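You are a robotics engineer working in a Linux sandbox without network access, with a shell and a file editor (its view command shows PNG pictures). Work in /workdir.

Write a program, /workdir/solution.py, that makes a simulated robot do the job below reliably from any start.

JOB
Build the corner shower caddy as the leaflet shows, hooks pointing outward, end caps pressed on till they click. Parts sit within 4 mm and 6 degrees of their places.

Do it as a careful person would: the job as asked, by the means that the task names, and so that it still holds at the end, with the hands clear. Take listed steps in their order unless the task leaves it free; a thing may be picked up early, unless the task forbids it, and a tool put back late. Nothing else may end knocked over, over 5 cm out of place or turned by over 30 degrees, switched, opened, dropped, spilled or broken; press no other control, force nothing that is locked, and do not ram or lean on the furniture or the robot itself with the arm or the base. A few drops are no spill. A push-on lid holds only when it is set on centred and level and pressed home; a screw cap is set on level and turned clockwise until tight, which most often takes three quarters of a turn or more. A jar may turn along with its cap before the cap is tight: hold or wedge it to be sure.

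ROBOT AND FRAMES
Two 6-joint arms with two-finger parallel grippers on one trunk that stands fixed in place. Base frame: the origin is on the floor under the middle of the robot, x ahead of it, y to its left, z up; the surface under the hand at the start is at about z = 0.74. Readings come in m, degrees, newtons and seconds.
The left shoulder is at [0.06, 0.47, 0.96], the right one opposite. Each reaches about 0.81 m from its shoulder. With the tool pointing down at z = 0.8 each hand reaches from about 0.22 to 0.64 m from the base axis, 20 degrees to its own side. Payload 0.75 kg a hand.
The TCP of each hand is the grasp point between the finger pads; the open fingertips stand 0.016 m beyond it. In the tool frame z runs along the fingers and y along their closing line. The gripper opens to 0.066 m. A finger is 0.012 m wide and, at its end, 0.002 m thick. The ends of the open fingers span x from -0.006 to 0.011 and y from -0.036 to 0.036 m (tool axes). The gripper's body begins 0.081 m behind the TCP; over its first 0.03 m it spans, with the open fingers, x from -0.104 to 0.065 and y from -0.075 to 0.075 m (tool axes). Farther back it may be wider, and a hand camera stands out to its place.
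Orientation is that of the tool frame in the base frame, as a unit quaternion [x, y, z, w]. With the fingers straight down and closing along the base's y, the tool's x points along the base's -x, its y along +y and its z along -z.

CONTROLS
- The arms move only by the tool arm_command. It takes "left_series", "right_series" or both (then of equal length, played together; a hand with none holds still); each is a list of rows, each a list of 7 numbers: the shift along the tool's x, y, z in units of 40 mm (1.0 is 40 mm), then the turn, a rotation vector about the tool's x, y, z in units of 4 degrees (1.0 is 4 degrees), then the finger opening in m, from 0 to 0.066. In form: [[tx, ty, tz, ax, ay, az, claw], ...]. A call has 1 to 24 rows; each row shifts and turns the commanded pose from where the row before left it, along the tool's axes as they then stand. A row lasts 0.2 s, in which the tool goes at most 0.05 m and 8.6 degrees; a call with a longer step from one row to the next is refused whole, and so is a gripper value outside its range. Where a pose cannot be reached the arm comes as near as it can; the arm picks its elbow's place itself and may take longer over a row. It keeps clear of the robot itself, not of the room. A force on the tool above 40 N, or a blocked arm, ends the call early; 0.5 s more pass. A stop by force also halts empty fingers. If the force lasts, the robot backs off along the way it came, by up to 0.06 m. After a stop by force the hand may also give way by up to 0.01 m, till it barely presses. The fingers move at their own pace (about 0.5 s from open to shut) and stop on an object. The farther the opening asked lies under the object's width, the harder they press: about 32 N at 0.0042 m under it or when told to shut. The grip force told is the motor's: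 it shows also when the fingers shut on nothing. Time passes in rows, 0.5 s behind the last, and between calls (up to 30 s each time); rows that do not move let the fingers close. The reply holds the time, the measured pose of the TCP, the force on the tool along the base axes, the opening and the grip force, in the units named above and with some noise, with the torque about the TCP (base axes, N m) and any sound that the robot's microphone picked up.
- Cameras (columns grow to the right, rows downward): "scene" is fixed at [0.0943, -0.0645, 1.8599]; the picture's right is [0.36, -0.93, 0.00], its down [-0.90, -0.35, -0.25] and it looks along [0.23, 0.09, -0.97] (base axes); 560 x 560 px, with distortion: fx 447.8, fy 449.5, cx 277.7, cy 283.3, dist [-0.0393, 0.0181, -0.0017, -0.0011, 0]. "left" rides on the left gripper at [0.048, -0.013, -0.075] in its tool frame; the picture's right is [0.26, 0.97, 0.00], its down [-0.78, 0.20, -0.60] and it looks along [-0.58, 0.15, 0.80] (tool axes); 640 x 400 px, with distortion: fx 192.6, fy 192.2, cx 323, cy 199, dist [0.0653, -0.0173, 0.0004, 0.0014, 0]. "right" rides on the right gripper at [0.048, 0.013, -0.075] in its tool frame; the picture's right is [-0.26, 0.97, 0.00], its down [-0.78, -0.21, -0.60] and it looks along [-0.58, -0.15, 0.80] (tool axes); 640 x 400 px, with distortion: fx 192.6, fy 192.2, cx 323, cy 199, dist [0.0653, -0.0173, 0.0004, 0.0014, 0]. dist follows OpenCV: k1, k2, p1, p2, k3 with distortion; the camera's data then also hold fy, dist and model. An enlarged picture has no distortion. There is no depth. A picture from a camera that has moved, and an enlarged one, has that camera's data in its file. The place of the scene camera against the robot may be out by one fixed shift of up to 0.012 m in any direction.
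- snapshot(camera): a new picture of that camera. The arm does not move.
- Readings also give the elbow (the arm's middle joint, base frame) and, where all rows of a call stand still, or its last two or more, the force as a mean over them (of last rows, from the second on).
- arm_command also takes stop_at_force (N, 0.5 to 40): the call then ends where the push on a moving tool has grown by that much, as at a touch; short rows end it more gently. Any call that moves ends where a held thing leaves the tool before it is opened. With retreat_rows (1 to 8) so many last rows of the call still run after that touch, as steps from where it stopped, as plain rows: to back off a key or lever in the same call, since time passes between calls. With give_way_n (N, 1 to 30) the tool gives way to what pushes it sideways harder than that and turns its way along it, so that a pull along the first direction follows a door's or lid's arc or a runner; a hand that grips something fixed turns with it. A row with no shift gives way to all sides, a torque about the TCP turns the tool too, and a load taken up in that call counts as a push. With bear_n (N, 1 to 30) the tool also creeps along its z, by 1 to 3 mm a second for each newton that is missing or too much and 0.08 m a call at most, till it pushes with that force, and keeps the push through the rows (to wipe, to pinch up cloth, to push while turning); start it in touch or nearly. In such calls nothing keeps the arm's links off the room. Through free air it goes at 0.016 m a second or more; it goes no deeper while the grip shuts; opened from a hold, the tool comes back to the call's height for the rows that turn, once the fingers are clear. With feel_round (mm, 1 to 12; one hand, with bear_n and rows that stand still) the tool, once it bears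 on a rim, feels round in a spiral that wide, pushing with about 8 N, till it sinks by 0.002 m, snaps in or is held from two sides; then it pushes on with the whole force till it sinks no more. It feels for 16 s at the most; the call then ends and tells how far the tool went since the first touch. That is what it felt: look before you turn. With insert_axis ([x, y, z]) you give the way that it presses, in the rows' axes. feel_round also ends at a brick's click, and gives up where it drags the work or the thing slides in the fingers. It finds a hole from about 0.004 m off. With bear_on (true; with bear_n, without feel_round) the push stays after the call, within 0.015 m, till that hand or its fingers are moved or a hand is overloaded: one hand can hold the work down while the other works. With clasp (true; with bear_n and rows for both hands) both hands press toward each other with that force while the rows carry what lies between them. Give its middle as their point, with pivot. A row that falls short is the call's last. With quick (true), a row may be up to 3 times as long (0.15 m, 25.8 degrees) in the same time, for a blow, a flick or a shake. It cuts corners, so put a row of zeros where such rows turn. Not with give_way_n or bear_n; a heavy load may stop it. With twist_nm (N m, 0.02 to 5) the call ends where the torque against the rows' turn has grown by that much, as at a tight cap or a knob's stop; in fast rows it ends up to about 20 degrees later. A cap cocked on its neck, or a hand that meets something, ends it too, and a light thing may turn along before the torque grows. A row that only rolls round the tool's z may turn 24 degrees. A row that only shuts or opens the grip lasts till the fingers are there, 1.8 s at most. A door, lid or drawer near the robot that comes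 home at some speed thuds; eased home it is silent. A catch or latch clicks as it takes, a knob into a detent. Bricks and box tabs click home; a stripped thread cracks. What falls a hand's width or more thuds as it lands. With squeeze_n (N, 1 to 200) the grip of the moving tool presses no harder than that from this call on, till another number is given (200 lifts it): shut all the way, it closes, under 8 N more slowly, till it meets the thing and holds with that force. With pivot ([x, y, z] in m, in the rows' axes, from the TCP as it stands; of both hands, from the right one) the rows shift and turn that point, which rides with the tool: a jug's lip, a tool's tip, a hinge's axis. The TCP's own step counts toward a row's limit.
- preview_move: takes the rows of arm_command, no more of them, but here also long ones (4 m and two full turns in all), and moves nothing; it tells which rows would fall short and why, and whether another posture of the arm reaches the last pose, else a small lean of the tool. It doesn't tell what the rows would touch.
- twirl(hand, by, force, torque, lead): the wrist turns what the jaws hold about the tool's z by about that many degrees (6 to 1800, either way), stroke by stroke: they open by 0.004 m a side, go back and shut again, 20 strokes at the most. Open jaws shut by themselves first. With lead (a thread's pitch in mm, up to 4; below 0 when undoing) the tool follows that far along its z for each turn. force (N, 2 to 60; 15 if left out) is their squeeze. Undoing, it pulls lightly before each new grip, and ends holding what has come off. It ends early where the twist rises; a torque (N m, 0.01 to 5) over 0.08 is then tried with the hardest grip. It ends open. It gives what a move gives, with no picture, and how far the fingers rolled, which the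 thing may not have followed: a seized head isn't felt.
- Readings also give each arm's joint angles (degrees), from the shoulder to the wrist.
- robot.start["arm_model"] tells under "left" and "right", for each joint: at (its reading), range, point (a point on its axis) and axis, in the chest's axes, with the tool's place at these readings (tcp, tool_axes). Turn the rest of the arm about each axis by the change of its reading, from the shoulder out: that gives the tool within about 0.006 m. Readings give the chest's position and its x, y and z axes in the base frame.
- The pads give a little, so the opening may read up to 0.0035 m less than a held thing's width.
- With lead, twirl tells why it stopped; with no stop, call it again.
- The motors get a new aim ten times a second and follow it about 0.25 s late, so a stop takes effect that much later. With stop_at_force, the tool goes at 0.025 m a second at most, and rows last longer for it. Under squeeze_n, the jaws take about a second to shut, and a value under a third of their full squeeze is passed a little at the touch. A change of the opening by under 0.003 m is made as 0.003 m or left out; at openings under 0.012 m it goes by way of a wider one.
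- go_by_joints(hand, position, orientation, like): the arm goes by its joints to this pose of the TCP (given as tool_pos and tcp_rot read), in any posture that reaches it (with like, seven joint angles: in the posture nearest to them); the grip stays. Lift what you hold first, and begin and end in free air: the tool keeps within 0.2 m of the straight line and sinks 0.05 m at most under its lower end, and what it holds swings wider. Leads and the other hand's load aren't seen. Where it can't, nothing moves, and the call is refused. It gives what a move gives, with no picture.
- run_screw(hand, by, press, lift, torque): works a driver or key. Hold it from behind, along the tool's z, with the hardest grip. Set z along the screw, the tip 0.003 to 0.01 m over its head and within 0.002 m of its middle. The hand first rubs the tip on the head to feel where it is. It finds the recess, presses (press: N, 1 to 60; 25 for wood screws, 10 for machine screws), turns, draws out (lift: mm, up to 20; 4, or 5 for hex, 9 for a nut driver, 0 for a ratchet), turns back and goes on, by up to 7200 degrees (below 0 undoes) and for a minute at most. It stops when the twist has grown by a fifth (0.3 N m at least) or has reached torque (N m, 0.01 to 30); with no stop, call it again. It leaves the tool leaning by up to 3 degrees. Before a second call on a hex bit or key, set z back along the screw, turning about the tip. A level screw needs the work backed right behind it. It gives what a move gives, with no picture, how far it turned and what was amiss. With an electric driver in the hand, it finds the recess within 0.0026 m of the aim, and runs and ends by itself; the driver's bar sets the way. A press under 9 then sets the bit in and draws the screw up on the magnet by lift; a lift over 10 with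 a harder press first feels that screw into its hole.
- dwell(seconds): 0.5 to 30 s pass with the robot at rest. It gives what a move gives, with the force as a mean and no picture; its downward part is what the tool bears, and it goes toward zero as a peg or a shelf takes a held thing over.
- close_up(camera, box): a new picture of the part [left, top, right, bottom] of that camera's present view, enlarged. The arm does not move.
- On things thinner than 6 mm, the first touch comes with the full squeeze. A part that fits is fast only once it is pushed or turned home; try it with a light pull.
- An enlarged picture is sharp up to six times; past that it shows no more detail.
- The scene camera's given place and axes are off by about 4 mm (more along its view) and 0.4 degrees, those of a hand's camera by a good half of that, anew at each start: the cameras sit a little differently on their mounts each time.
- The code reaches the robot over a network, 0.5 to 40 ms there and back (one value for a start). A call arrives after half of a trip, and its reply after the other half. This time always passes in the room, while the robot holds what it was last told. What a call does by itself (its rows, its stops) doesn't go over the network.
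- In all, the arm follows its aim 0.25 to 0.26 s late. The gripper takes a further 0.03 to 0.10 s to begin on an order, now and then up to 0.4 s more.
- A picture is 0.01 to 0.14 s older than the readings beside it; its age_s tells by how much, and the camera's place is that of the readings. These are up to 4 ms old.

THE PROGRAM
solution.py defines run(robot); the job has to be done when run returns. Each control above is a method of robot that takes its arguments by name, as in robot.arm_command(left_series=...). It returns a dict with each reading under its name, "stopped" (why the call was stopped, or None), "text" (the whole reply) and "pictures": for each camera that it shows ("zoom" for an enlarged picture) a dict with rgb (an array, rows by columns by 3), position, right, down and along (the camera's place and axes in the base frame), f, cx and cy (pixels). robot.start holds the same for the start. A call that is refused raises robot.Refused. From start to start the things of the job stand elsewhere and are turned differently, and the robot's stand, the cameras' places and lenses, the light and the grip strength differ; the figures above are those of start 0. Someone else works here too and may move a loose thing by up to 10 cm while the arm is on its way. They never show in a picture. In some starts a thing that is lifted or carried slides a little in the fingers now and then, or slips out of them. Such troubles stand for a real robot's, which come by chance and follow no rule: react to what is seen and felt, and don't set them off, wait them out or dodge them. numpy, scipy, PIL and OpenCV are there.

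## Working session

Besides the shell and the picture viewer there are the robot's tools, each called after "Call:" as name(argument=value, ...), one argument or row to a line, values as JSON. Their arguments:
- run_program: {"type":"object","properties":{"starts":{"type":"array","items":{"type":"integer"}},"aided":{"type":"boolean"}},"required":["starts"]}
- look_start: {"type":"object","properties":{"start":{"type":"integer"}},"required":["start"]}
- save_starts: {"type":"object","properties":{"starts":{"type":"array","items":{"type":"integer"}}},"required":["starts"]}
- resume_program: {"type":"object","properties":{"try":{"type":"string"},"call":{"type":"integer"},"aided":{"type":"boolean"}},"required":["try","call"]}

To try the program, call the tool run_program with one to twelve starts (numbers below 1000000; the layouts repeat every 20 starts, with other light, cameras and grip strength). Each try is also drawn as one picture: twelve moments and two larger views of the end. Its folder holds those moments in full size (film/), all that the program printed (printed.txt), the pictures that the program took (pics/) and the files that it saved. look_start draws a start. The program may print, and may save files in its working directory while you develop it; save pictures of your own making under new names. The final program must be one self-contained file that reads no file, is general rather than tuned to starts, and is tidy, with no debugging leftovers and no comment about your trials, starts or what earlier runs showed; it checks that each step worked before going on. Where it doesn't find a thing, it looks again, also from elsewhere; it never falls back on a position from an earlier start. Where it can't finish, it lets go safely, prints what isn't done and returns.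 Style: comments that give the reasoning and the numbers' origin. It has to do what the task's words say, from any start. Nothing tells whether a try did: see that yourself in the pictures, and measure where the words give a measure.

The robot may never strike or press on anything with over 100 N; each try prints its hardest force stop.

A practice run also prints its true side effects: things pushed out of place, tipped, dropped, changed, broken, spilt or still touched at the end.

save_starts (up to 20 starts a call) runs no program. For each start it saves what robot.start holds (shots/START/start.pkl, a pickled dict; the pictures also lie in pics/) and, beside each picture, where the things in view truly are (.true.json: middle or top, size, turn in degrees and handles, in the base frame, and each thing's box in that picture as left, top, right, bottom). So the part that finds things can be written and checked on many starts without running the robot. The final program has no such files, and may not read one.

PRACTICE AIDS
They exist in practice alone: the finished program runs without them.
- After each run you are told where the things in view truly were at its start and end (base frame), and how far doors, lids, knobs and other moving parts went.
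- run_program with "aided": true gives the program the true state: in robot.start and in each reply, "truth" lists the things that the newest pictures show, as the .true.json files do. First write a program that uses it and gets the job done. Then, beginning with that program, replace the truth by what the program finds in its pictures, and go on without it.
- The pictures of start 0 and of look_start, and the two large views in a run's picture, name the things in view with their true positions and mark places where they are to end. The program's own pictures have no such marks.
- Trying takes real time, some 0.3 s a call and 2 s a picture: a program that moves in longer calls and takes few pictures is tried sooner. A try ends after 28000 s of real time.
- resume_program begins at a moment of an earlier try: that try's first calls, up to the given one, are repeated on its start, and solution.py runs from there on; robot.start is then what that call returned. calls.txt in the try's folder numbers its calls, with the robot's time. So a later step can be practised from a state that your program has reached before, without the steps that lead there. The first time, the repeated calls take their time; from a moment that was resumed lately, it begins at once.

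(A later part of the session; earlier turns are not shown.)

```bash
cd /workdir; cat runs/005_start9/log.txt | awk 'NR%3==1'; ls runs/005_start9/pics/*.png | xargs -n1 basename | tr '\n' ' '
```

```text
1 left [0.2  0.25 1.1 ] [ 2.4 -1.8 -0.4] [-0.1 -0.2 -0.1] [5.0, -6.2, 4.0] [57.4, -17.8, 0.0, 100.9, -0.1, 96.7, 57.2] 0.066
12 right [ 0.41   -0.4615  0.937 ] [1.7 2.7 2.8] [ 0.9 -0.5 -0.2] [1.4, -0.3, 3.3] [1.2, 15.5, 0.0, 95.0, 1.2, 89.0, 0.9] 0.066
17 right [ 0.36   -0.4615  0.867 ] [1.  3.  3.5] [ 0.7 -0.5  0. ] [0.3, -0.4, 4.8] [1.8, 1.3, 0.0, 127.6, 0.8, 50.7, 1.2] 0.066
22 right [ 0.4    -0.3915  0.857 ] [1.9 2.1 4.4] [ 0.6 -0.8 -0.2] [0.8, 1.0, 5.2] [13.0, 10.1, 0.0, 117.7, 0.6, 51.3, 102.7] 0.066
28 right [ 0.4    -0.5315  0.857 ] [1.1 3.5 1.7] [ 0.6 -0.6  0. ] [1.0, -0.4, 4.6] [-10.1, 9.8, 0.0, 118.8, 0.9, 51.0, -100.7] 0.066
33 right [ 0.588 -0.333  0.91 ] [-24.3 -23.2 -19.2] [ 2.3 -0.7 11.1] [25.3, 5.3, -0.6] [11.8, 55.8, 0.0, 34.1, 2.5, 109.1, 0.7] 0.066
38 right [ 0.349 -0.108  0.882] [-60.8 -72.1  -5. ] [ 2.5 -2.9 11.5] [0.3, 1.7, 3.8] [51.9, 9.6, 0.0, 114.9, -0.4, 51.8, 40.6] 0.066
43 left [ 0.534 -0.019  0.963] [-114.4   91.1   47.8] [ 0.1 -3.6 -0.1] [-5.9, 5.6, -0.7] [46.2, 52.6, 0.0, 15.0, 5.1, 116.8, 48.2] 0.066
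48 left [0.575 0.289 0.98 ] [-113.3   91.9   40.6] [-0.8 -2.4  0. ] [11.7, -2.6, 0.7] [10.6, 22.6, 0.0, 68.0, 4.1, 106.6, 11.0] 0.066
53 left [0.3765 0.289  0.9845] [-115.2   92.9   36.6] [-0.6 -3.3  0.1] [6.2, -3.3, 4.6] [24.4, -28.4, 0.0, 124.4, -0.8, 80.7, 24.7] 0.066
000_left.png 000_right.png 000_scene.png 003_scene.png 004_zoom.png 005_zoom.png 006_zoom.png 007_zoom.png 008_zoom.png 009_zoom.png 010_zoom.png 013_right.png 014_zoom.png 019_right.png 020_zoom.png 025_right.png 026_zoom.png 032_right.png 033_zoom.png 038_right.png 039_zoom.png 044_right.png 045_zoom.png 051_left.png 052_zoom.png 057_left.png 058_zoom.png 063_left.png 064_zoom.png 
```

```bash
cd /workdir; P=runs/005_start9/pics; python3 mont.py pics/m0.png 3 1 $P/00[4-7]_zoom.png $P/009_zoom.png $P/010_zoom.png; python3 mont.py pics/m1.png 2 1 $P/013_right.png $P/014_zoom.png $P/019_right.png $P/020_zoom.png $P/025_right.png $P/026_zoom.png $P/032_right.png $P/033_zoom.png; cat $P/026_zoom.json
```

```text
{"position": [0.4133, -0.3421, 0.9373], "right": [0.9661, -0.2577, 0.0097], "down": [-0.2144, -0.7815, 0.5859], "along": [-0.1434, -0.5682, -0.8103], "f": 503.6, "cx": 304.8, "cy": 187.0, "age_s": 0.097}
```

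View /workdir/pics/m0.png

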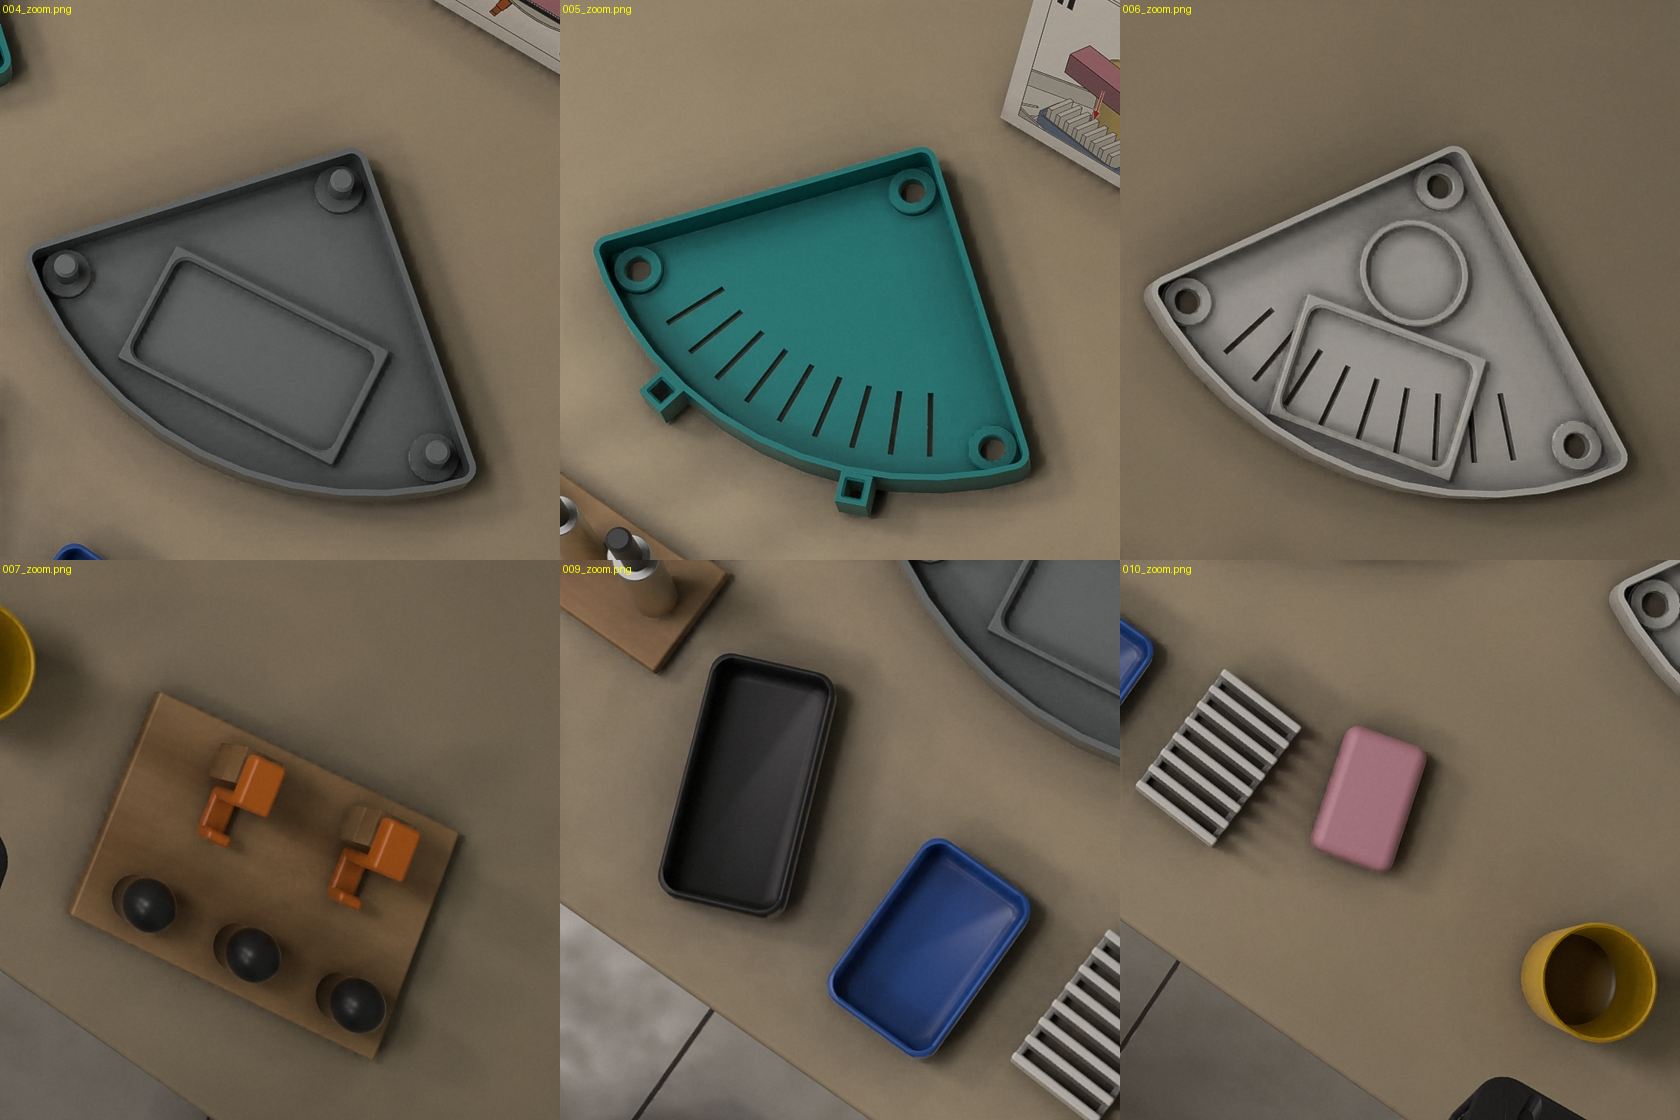

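View /workdir/pics/m1.png

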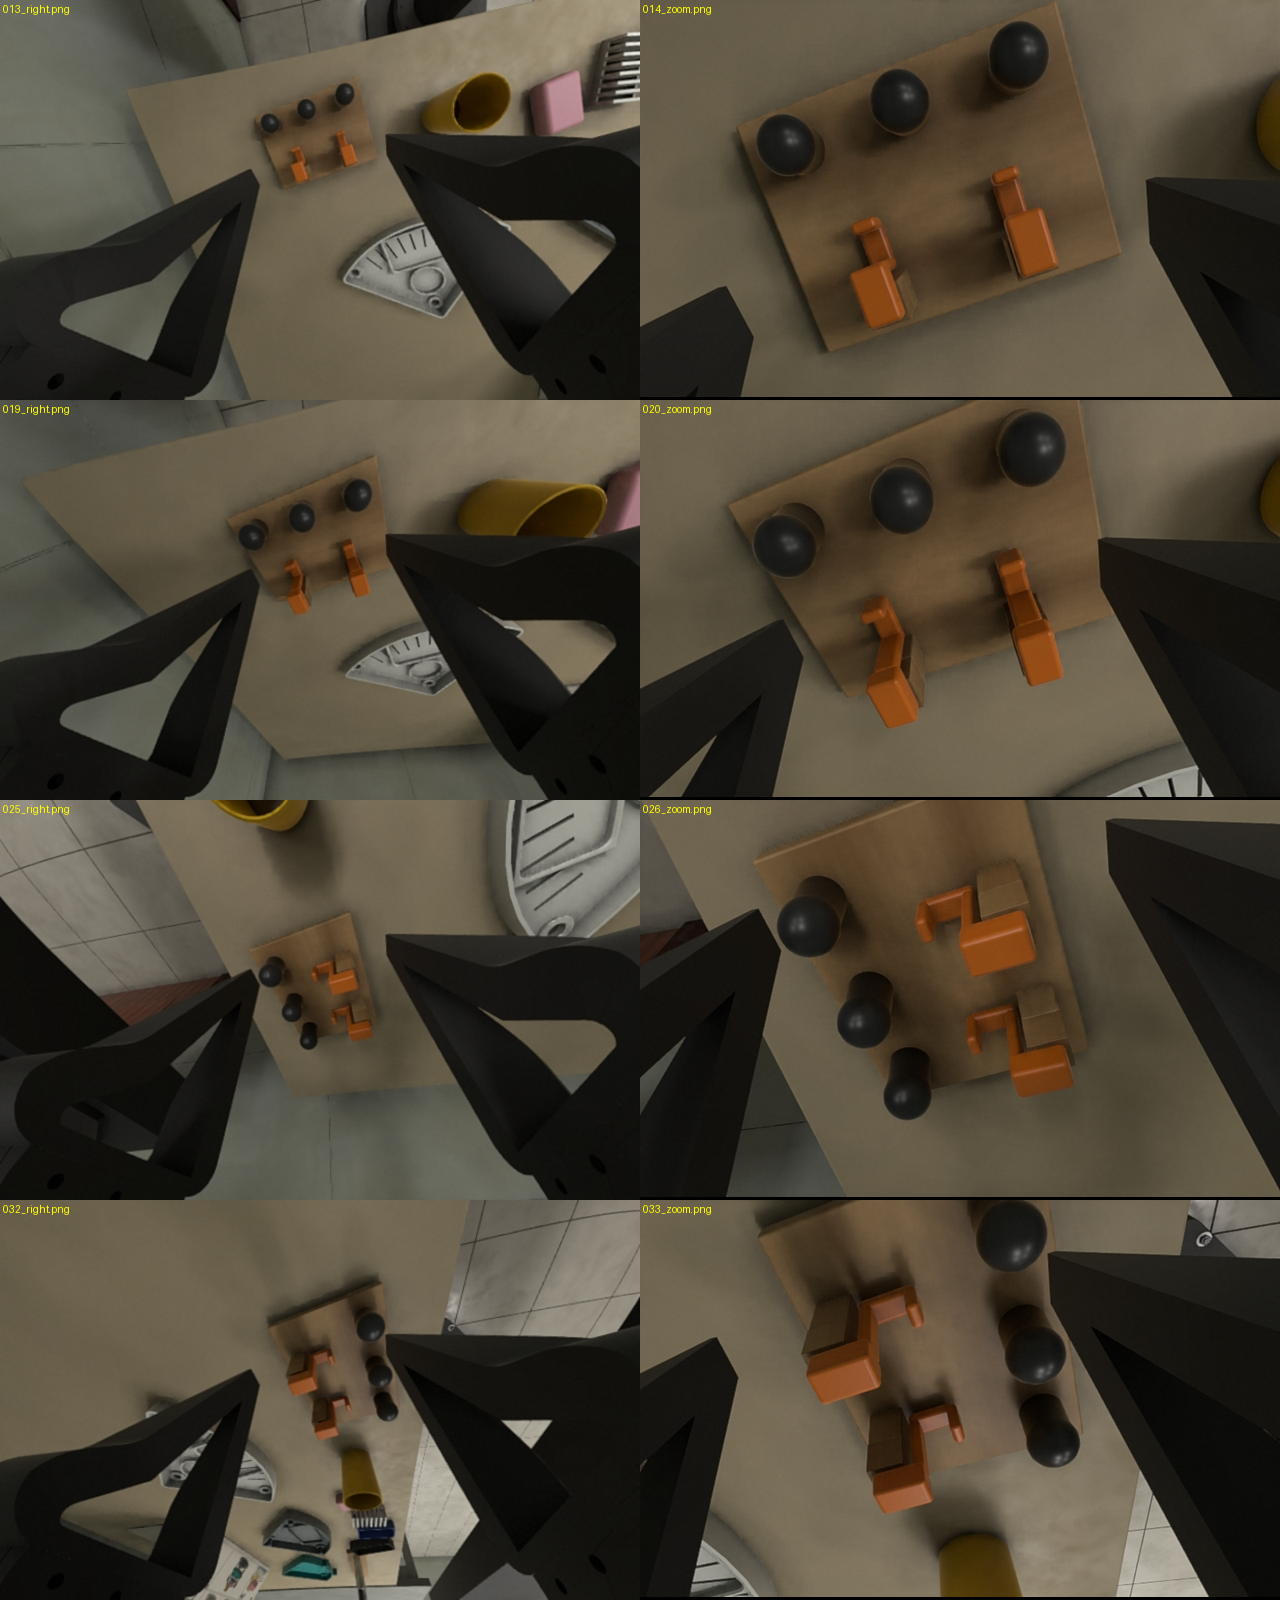

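```bash
cd /workdir; cat > dev/rect.py <<'E'
import numpy as np,cv2,pickle
def rect(p,c,yaw,z,half,s=4):
    # part frame: X right, Y up in the output; s px per mm
    a=np.radians(yaw); hx,hy=half
    xs,ys=np.meshgrid(np.arange(-hx*s,hx*s)/s/1000,-np.arange(-hy*s,hy*s)/s/1000)
    P=np.stack([c[0]+np.cos(a)*xs-np.sin(a)*ys,c[1]+np.sin(a)*xs+np.cos(a)*ys,xs*0+z],-1)
    R=np.array([p['right'],p['down'],p['along']]); q=(P-p['position'])@R.T
    im=cv2.remap(p['rgb'],(p['f']*q[...,0]/q[...,2]+p['cx']).astype('f4'),(p['f']*q[...,1]/q[...,2]+p['cy']).astype('f4'),cv2.INTER_CUBIC)
    return im
def back(p,u,z):
    R=np.array([p['right'],p['down'],p['along']]); d=np.array([(u[0]-p['cx'])/p['f'],(u[1]-p['cy'])/p['f'],1])@R
    return p['position']+d*(z-p['position'][2])/d[2]
if __name__=='__main__':
    L=pickle.load(open('runs/005_start9/log.pkl','rb')); P={l['n']:l['pic'] for l in L}
    np.set_printoptions(precision=1,suppress=True)
    def frame(p,pts,z):
        a,l,r=[back(p,u,z)[:2] for u in pts]; ex=(r-l)/np.linalg.norm(r-l); M=np.array([ex,[-ex[1],ex[0]]])
        print('holes',M@(l-a)*1e3,M@(r-a)*1e3,'apex world',a*1e3,np.degrees(np.arctan2(ex[1],ex[0])))
        return lambda u,z:M@(back(p,u,z)[:2]-a)*1e3
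    f=frame(P[4],[(341,181),(65,266),(436,454)],0.766)
    print('seat',[f(u,.749) for u in[(178,247),(391,353),(334,462),(119,355)]],'rim',[f(u,.76) for u in[(357,150),(28,252),(475,476),(200,195),(420,312),(195,450)]])
    f=frame(P[5],[(352,191),(78,270),(432,447)],0.747)
    print('sock',[f(u,.76) for u in[(101,390),(294,488),(80,390),(101,410),(122,390),(275,501),(307,504)]],'slots',[f(u,.744) for u in[(163,288),(108,323),(253,365),(220,420),(371,393),(370,456)]])
    f=frame(P[6],[(320,186),(68,300),(456,444)],0.747)
    print('seat',[f(u,.749) for u in[(189,295),(367,361),(332,478),(150,411)]],'ring',[f(u,.749) for u in[(240,272),(349,274),(295,220),(295,325)]])
    f=frame(P[7],[(160,692),(70,911),(375,1058)],0.75)
    print('board',f((460,833),.75),'caps',[f(u,.78) for u in[(150,905-560),(254,955-560),(358,1005-560)]])
    f=frame(P[7],[(160,692-560),(70,911-560),(375,1058-560)],0.75)
    print('board',f((460,833-560),.75),'caps',[f(u,.78) for u in[(150,905-560),(254,955-560),(358,1005-560)]],'hooks',[f(u,.8) for u in[(261,785-560),(395,848-560)]])
E
python3 dev/rect.py
cat > solution.py <<'E'
import sys; sys.path.insert(0,'/workdir/dev')
from ex import *
def run(robot):
    e=Ex(robot); T={}
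    for t in robot.start['truth']: T.setdefault(t['name'],[]).append(np.array(t['centre']))
    e.move('left',[0.35,0.15,1.05],ori()); e.move('right',[0.3,-0.25,1.05],ori())
    p=e.snap('scene')
    hk=np.mean(T['flannel hook'],0)
    e.zoom('scene',p,hk-[0.02,0,0],0.1,'hooks')
    e.zoom('scene',p,T['long leg'][1],0.15,'legs')
    e.zoom('scene',p,T['drain grid'][0],0.1,'grid')
    for n in ['caddy base','hook shelf','soap shelf']: e.zoom('scene',p,T[n][0],0.22,n)
    sh={'left':np.array([.06,.47,.96]),'right':np.array([.06,-.47,.96])}
    def view(h,c,dist,tilt,daz,size,tag):
        az=np.degrees(np.arctan2(*(c-sh[h])[1::-1]))+daz
        R=ori(az,tilt); sg=1 if h=='right' else -1
        d=np.array([-0.12,-0.12*sg,1.0]); d/=np.linalg.norm(d)
        pos=c-R@(np.array([.048,.013*sg,-.075])+d*dist)
        up=np.array([0,0,max(0,1.0-pos[2])])
        e.move(h,pos+up,R); e.move(h,pos,R); p=e.snap(h,tag); e.zoom(h,p,c,size,tag); e.move(h,pos+up,R)
    for tilt,daz in ((0,0),(30,25),(30,-25)):
        for h,n,d,s in [('left','hook shelf',.33,.2),('left','drip pan',.25,.1),('left','caddy base',.30,.2),('left','long leg',.25,.16),
                    ('right','flannel hook',.2,.07),('right','soap shelf',.3,.2),('right','brush pot',.22,.1),('right','rose soap',.22,.07),('right','drain grid',.2,.07),('right','soap pan',.2,.08)]:
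            view(h,T[n][len(T[n])//2],d,tilt+(20 if n=='caddy base' else 0),daz,s,n)
        e.move('right',[0.3,-0.35,1.0],ori())
    e.save()
E
```

```text
holes [-102.  -102.6] [ 102.8 -102.6] apex world [620.3 -18.7] -83.27185860460618
seat [array([-58.3, -63.8]), array([ 61.2, -63.2]), array([  60.5, -125.9]), array([ -59., -127.])] rim [array([-0.3, 20.1]), array([-122.5, -103.5]), array([ 124.8, -102.3]), array([-59.8, -37.4]), array([ 64.6, -40.6]), array([  -2.8, -154.3])]
holes [-102.4 -102. ] [ 100.9 -102. ] apex world [666.9 287.9] -83.30022783415626
sock [array([ -55.7, -155.5]), array([  53.6, -155.8]), array([ -64.9, -160.3]), array([ -50.5, -164.6]), array([ -46.5, -150.7]), array([  48.5, -165.9]), array([  63.2, -160. ])] slots [array([-60.6, -89.6]), array([ -76. , -118.9]), array([  -0.1, -104.6]), array([  -0.6, -137.8]), array([ 59.6, -90.2]), array([  75. , -119.6])]
holes [-102.8 -102.1] [ 102.4 -102.1] apex world [ 673.2 -325.6] -76.51595231906693
seat [array([-46.4, -78.2]), array([ 47.9, -78.3]), array([  48.4, -140.8]), array([ -47. , -141.3])] ring [array([-25.7, -57.7]), array([ 26.6, -39. ]), array([ -7.3, -22.1]), array([  8.5, -73.8])]
holes [ -3.4 -94.7] [131.2 -94.7] apex world [ 219.6 -514.5] -80.07484993049738
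board [134.    0.3] caps [array([-63.4, 129. ]), array([-16.4, 128.2]), array([ 30.3, 127.5])]
holes [  -0.5 -102.1] [ 140.5 -102.1] apex world [ 416.6 -395.7] -80.98140987772925
board [140.4   0.3] caps [array([ 21. , -85.2]), array([ 68. , -85.3]), array([114.7, -85.3])] hooks [array([ 38.9, -21.1]), array([ 98.6, -20.9])]
```

Call:
run_program(
  starts=[18],
  aided=true,
)

```text
start 18: the program ran to its end; ended at 173 s after 162 calls; force stops 0; side effects: none; picture: runs/006_start18/film.png
truly, at the start (base frame, m): caddy base middle [0.6, -0.02, 0.753], turned -104.0 degrees; hook shelf middle [0.575, 0.308, 0.75], turned -92.0 degrees; soap shelf middle [0.604, -0.339, 0.75], turned -81.0 degrees; long leg middle [0.385, 0.42, 0.812], turned -91.0 degrees; short leg middle [0.384, 0.37, 0.797], turned -91.0 degrees; long leg middle [0.382, 0.27, 0.812], turned -91.0 degrees; short leg middle [0.383, 0.32, 0.797], turned -91.0 degrees; long leg middle [0.381, 0.22, 0.812], turned -91.0 degrees; short leg middle [0.38, 0.17, 0.797], turned -91.0 degrees; flannel hook middle [0.399, -0.419, 0.777], turned -72.0 degrees; flannel hook middle [0.418, -0.476, 0.777], turned -72.0 degrees; drip pan middle [0.385, 0.089, 0.751], turned 4.0 degrees; soap pan middle [0.42, -0.014, 0.75], turned -12.0 degrees; drain grid middle [0.384, -0.109, 0.752], turned -2.0 degrees; rose soap middle [0.411, -0.187, 0.75], turned 27.0 degrees; brush pot middle [0.378, -0.279, 0.775], turned -117.0 degrees
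truly, at the end (base frame, m): caddy base middle [0.6, -0.02, 0.753], turned -104.0 degrees; hook shelf middle [0.575, 0.308, 0.75], turned -92.0 degrees; soap shelf middle [0.604, -0.339, 0.75], turned -81.0 degrees; long leg middle [0.385, 0.42, 0.812], turned -91.0 degrees; short leg middle [0.384, 0.37, 0.797], turned -91.0 degrees; long leg middle [0.382, 0.27, 0.812], turned -91.0 degrees; short leg middle [0.383, 0.32, 0.797], turned -91.0 degrees; long leg middle [0.381, 0.22, 0.812], turned -91.0 degrees; short leg middle [0.38, 0.17, 0.797], turned -91.0 degrees; flannel hook middle [0.399, -0.419, 0.777], turned -72.0 degrees; flannel hook middle [0.418, -0.476, 0.777], turned -72.0 degrees; drip pan middle [0.385, 0.089, 0.751], turned 4.0 degrees; soap pan middle [0.42, -0.014, 0.75], turned -12.0 degrees; drain grid middle [0.384, -0.109, 0.752], turned -2.0 degrees; rose soap middle [0.411, -0.187, 0.75], turned 27.0 degrees; brush pot middle [0.378, -0.279, 0.775], turned -117.0 degrees
```

```bash
cd /workdir; cat runs/006_start18/log.txt | awk 'NR%9==1' | cut -c1-100; P=runs/006_start18/pics;  python3 mont.py pics/m0.png 3 1 $P/00[4-9]_zoom.png;  python3 mont.py pics/m1.png 3 0.85 $(ls $P/*_zoom.png | tail -20 | head -15)
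```

```text
1 left [0.35 0.15 1.05] [-1.4  3.   0.5] [ 0.1  0.  -0.1] [-8.7, 9.3, -5.6] [47.7, 13.8, 0.0, 73.7, 
21 left [0.5377 0.0062 0.9647] [-74.3  31.9 -14.3] [ 7.5  7.  -3.4] [18.8, -21.2, 3.4] [47.2, 46.5, 
36 right [ 0.6109 -0.3142  0.9708] [-12.7  -9.7 -14.6] [ 0.5  1.6 -1.4] [22.7, 6.4, 3.4] [14.9, 49.2
51 right [ 0.3923 -0.0838  0.8742] [-5.  -6.3  8.1] [ 0.7 -0.4 -1.1] [1.6, 2.0, 4.5] [49.2, 33.3, 0.
66 left [0.3146 0.1029 1.    ] [-63.4  43.5  35.2] [ 6.9  5.7 -2.9] [-2.5, 9.3, -3.3] [68.2, -6.4, 0
81 right [ 0.3771 -0.4826  1.    ] [-47.9 -43.2  -1.6] [ 1.1 -0.5 -2.7] [-1.7, -0.2, 2.7] [-28.6, -2
96 right [ 0.3764 -0.2279  1.    ] [-33.6 -46.6  -2.1] [ 0.5  0.2 -2.7] [-6.1, -3.8, -2.2] [24.4, -1
111 right [ 0.3  -0.35  1.  ] [-37.7 -38.7  -0.5] [ 0.9 -0.1 -2.5] [6.6, 3.3, 1.6] [21.1, -26.0, 0.0
126 left [0.5169 0.1198 1.    ] [-63.   30.1   4.4] [ 7.   7.5 -3. ] [0.5, -0.4, -7.5] [28.3, 12.2, 
141 right [ 0.5109 -0.2972  1.    ] [-38.3 -52.  -10.9] [ 0.4  1.4 -2.9] [1.7, 1.3, -6.1] [24.3, 1.2
156 right [ 0.343  -0.1149  1.    ] [-27.1 -46.3  -8.3] [-0.4  0.5 -2.8] [1.0, 2.4, -6.5] [59.3, -4.
```

View /workdir/pics/m0.png

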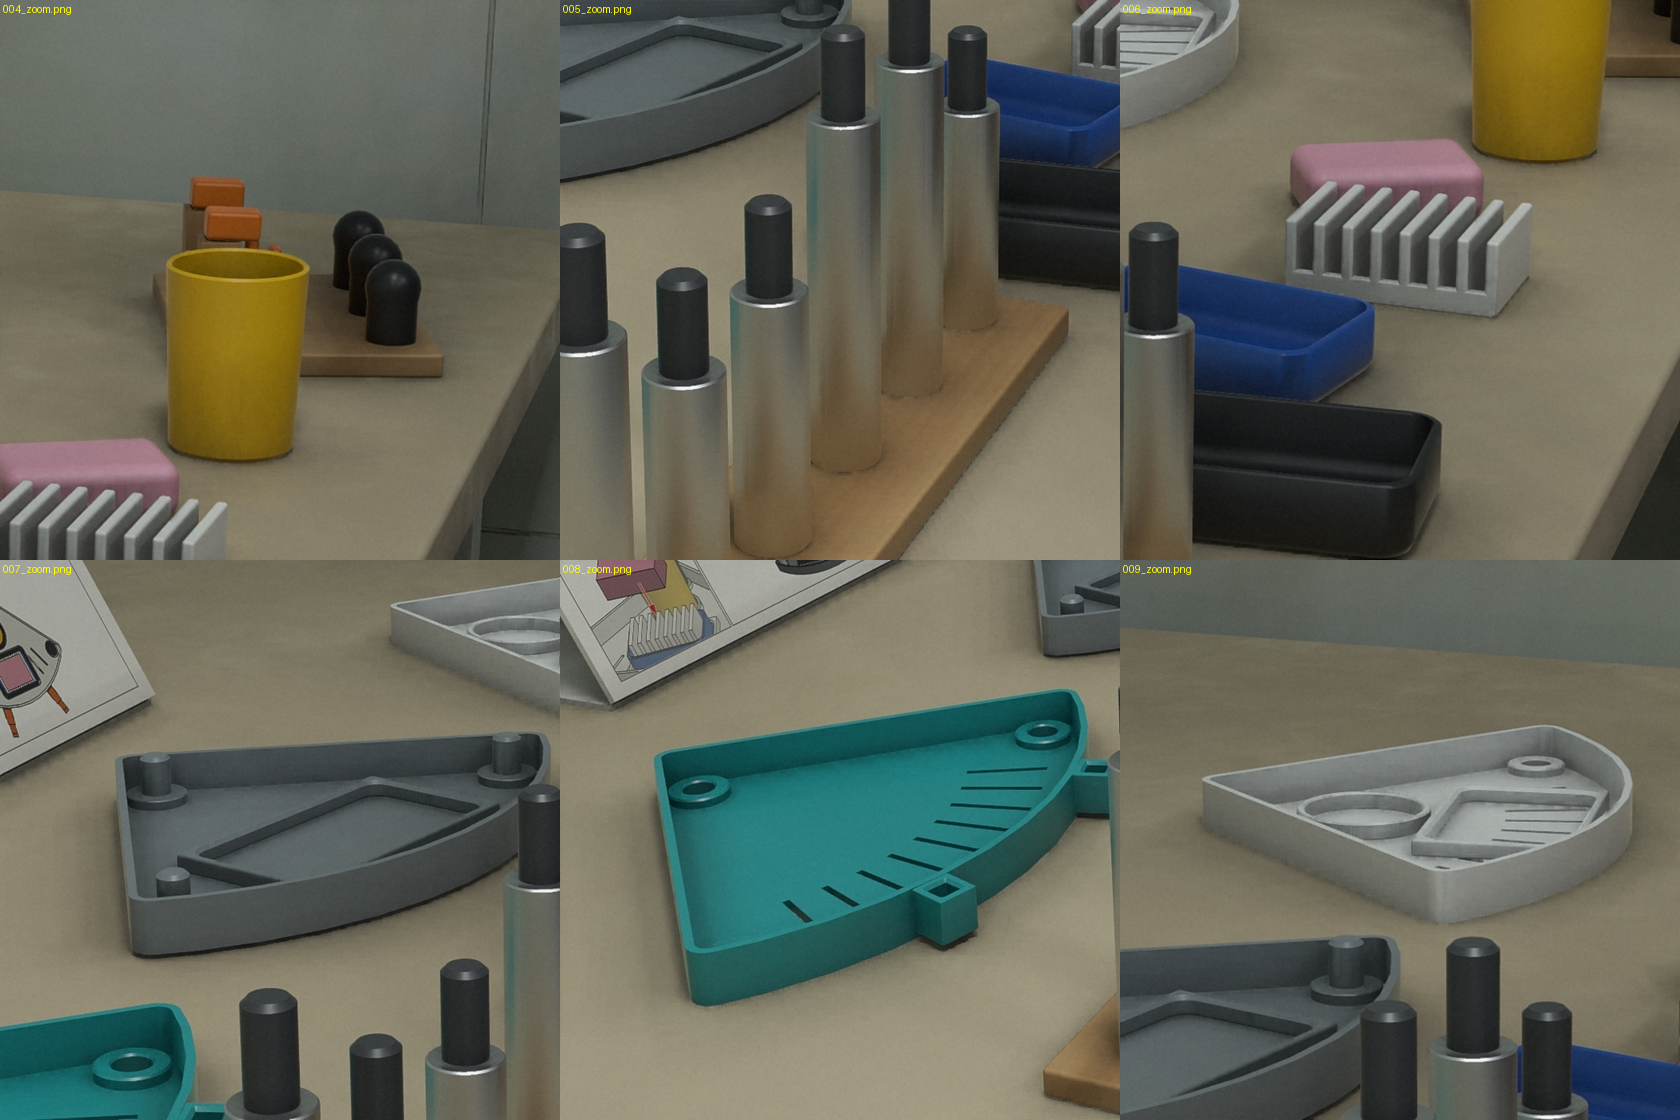

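View /workdir/pics/m1.png

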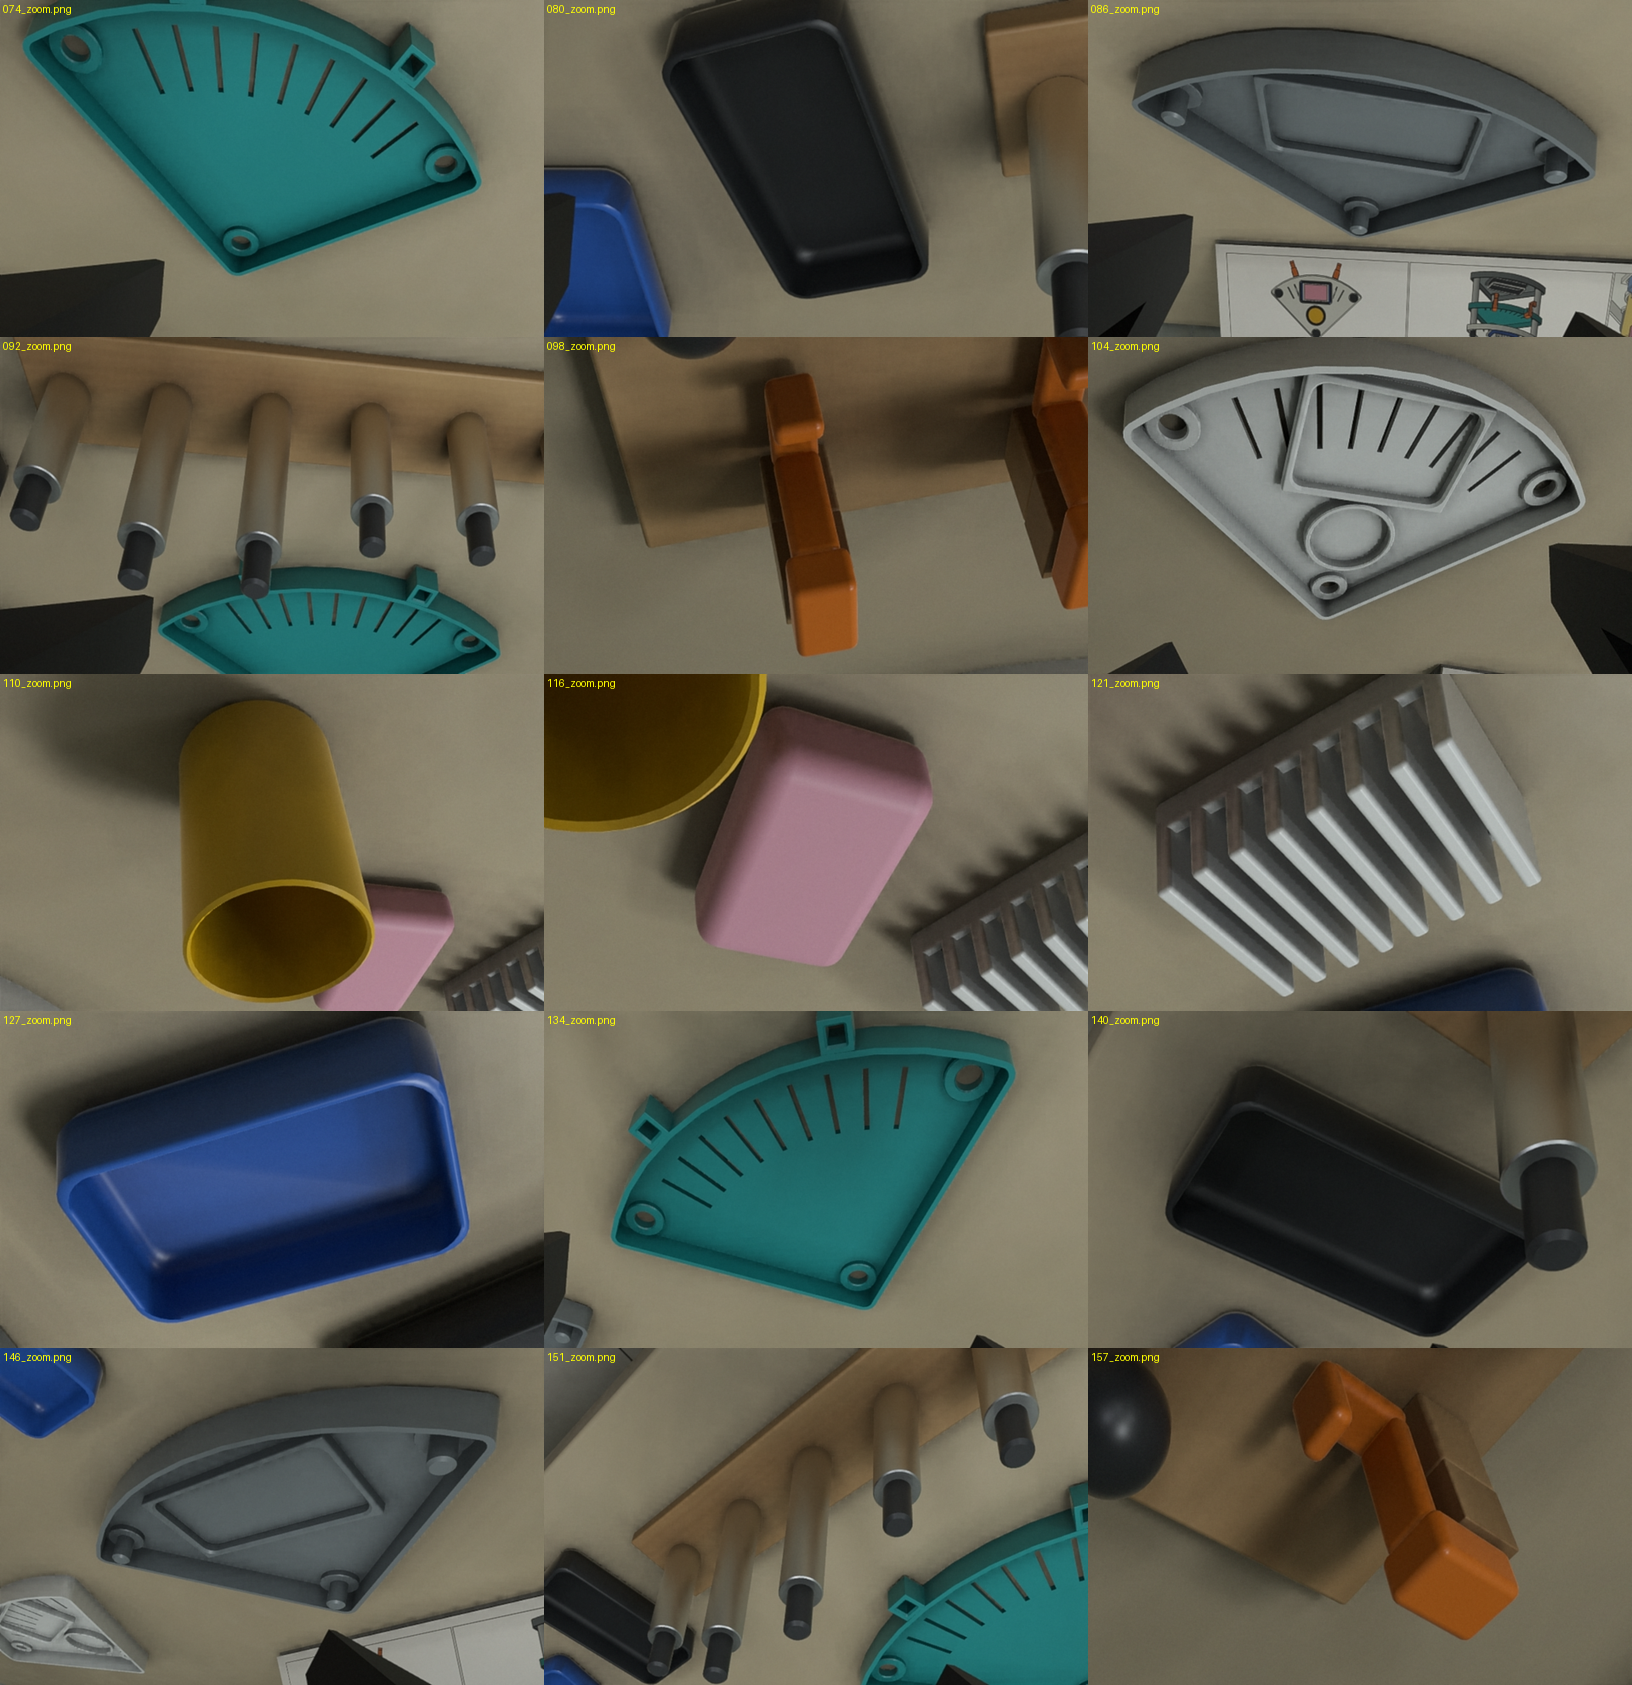

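```bash
cd /workdir
cat > solution.py <<'E'
import sys; sys.path.insert(0,'/workdir/dev')
from ex import *
def run(robot):
    e=Ex(robot); T={}
    for t in robot.start['truth']: T.setdefault(t['name'],[]).append(np.array(t['centre']))
    e.move('left',[0.3,0.45,1.0],ori(0,0)); e.move('right',[0.42,-0.15,0.95],ori(0,0))
    for R in (ori(0,0),ori(90,0),ori(-80,0)):
        e.move('right',[0.42,-0.15,0.95],R); p=e.snap('scene','body'); e.zoom('scene',p,[.42,-.15,1.04],0.28,'body'); e.zoom('scene',p,[.42,-.15,.98],0.14,'finger')
    e.move('right',[0.5,-0.45,0.86],ori(-20,-15));e.move('left',[0.5,0.3,0.95],ori(0,-20)); e.move('left',[0.52,0.3,0.86],ori(0,-20))
    for g in (0.066,0.04,0.02,0.0):
        for h in ('left','right'):
            e.move(h,*e.cmd[h],g=g); e.move(h,*e.cmd[h],g=g); p=e.snap(h,'fing'); e.box(h,[224,130,416,250],'fing')
    e.move('left',[0.5,0.3,0.97],ori(0,0),g=0.066)
    e.move('right',[0.45,-0.3,0.95],ori(45,45),g=0.04)
    b=T['caddy base'][0]
    e.move('right',b+[0.02,-0.07,0.12],ori(45,45)); e.move('right',b+[0.02,-0.07,0.016],ori(45,45),step=0.01,stop_at_force=15); e.snap('right')
    e.move('right',*e.cmd['right'],g=0);e.move('right',*e.cmd['right'],g=0); e.snap('right')
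    e.move('right',b+[0.02,-0.07,0.07],ori(45,45),step=0.01); e.snap('right'); p=e.snap('scene'); e.zoom('scene',p,b,0.3); e.say(e.log[-1]['truth'][0])
    e.move('right',b+[0.085,-0.09,0.07],ori(45,45),step=0.01)
    e.move('right',b+[0.085,-0.09,0.016],ori(45,45),step=0.01,stop_at_force=15)
    e.move('right',*e.cmd['right'],g=0.03);e.move('right',*e.cmd['right'])
    e.move('right',b+[0.06,-0.12,0.12],ori(45,45))
    e.save()
E
```

```text
(no output)
```

Call:
run_program(
  starts=[13],
  aided=true,
)

```text
start 13: the program ran to its end; ended at 71 s after 67 calls; force stops 0; side effects: none; picture: runs/007_start13/film.png
truly, at the start (base frame, m): caddy base middle [0.583, -0.02, 0.753], turned -84.0 degrees; hook shelf middle [0.629, 0.305, 0.75], turned -95.0 degrees; soap shelf middle [0.581, -0.326, 0.75], turned -81.0 degrees; long leg middle [0.39, 0.422, 0.812], turned -82.0 degrees; short leg middle [0.397, 0.373, 0.797], turned -82.0 degrees; long leg middle [0.412, 0.274, 0.812], turned -82.0 degrees; short leg middle [0.405, 0.323, 0.797], turned -82.0 degrees; long leg middle [0.419, 0.225, 0.812], turned -82.0 degrees; short leg middle [0.427, 0.175, 0.797], turned -82.0 degrees; flannel hook middle [0.398, -0.402, 0.777], turned -80.0 degrees; flannel hook middle [0.408, -0.461, 0.777], turned -80.0 degrees; drip pan middle [0.377, 0.084, 0.751], turned 21.0 degrees; soap pan middle [0.41, -0.023, 0.75], turned 1.0 degrees; drain grid middle [0.37, -0.1, 0.752], turned 3.0 degrees; rose soap middle [0.407, -0.178, 0.75], turned 13.0 degrees; brush pot middle [0.362, -0.263, 0.775], turned -70.0 degrees
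truly, at the end (base frame, m): caddy base middle [0.656, -0.04, 0.753], turned -90.0 degrees; hook shelf middle [0.629, 0.305, 0.75], turned -95.0 degrees; soap shelf middle [0.581, -0.326, 0.75], turned -81.0 degrees; long leg middle [0.39, 0.422, 0.812], turned -82.0 degrees; short leg middle [0.397, 0.373, 0.797], turned -82.0 degrees; long leg middle [0.412, 0.274, 0.812], turned -82.0 degrees; short leg middle [0.405, 0.323, 0.797], turned -82.0 degrees; long leg middle [0.419, 0.225, 0.812], turned -82.0 degrees; short leg middle [0.427, 0.175, 0.797], turned -82.0 degrees; flannel hook middle [0.398, -0.402, 0.777], turned -80.0 degrees; flannel hook middle [0.408, -0.461, 0.777], turned -80.0 degrees; drip pan middle [0.377, 0.084, 0.751], turned 21.0 degrees; soap pan middle [0.41, -0.023, 0.75], turned 1.0 degrees; drain grid middle [0.37, -0.1, 0.752], turned 3.0 degrees; rose soap middle [0.407, -0.178, 0.75], turned 13.0 degrees; brush pot middle [0.362, -0.263, 0.775], turned -70.0 degrees
```

```bash
cd /workdir; tail -22 runs/007_start13/log.txt | cut -c1-200; P=runs/007_start13/pics; python3 mont.py pics/m0.png 3 1 $(ls $P/*_zoom.png | head -6);  python3 mont.py pics/m1.png 2 1.25 $(ls $P/*_right.png | sed -n '2,5p;7,8p')
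```

```text
left_wrist_torque: [0.18, 0.21, 0.03]
left_grip_width: 0.0655
left_gripper_force: 0.0
left_joint angles: [21.0, 25.2, 0.0, 73.2, 0.8, 82.6, 20.7]
left_elbow: [0.2298, 0.4051, 1.2058]
right_tool_pos: [0.6669, -0.1105, 0.77]
right_tcp_rot: [-0.363, 0.852, 0.143, 0.35]
right_wrist_force: [-4.6, -2.6, 1.2]
right_mean force: [-15.67, -7.99, 8.61]
right_wrist_torque: [0.26, -0.3, -0.01]
right_grip_width: 0.0028
right_gripper_force: 23.2
right_joint angles: [27.1, 64.8, 0.0, 48.9, 29.5, 26.5, -41.0]
right_elbow: [0.324, -0.335, 1.0339]
right joints allow a turn about the tool's z of: [210.0, -130.0]
chest position: [-0.0, 0.0, 0.9599]
chest axes: [[1.0, 0.0, 0.0002], [0.0, 1.0, 0.0], [-0.0002, 0.0, 1.0]]
stopped in row 8 (right hand): the force on the tool changed by as much as was asked; the commanded pose now lies on the row's line, as far along as the tool got
64 right [ 0.668 -0.11   0.769] [-1.1 -0.5  1. ] [-0.8 -0.   0.9] [-4.6, -2.6, 1.2] [27.1, 64.8, 0.0, 48.9, 29.5, 26.5, -41.0] 0.0028
65 right [ 0.668 -0.11   0.769] [-1.5 -0.2  0.9] [-0.8  0.2  1. ] [-3.3, -1.4, 0.7] [27.1, 64.8, 0.0, 48.9, 29.7, 26.6, -41.1] 0.0297
66 right [ 0.668 -0.11   0.769] [-1.5 -0.2  0.9] [-0.8  0.2  1. ] [-3.6, -1.4, 0.4] [27.1, 64.8, 0.0, 48.9, 29.7, 26.6, -41.1] 0.0297
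67 right [ 0.643 -0.14   0.873] [ -1.4  -0.  -10.6] [-0.9  0.9  0.9] [15.4, 6.4, -5.9] [25.4, 47.1, 0.0, 65.2, 29.8, 29.1, -41.7] 0.0297
```

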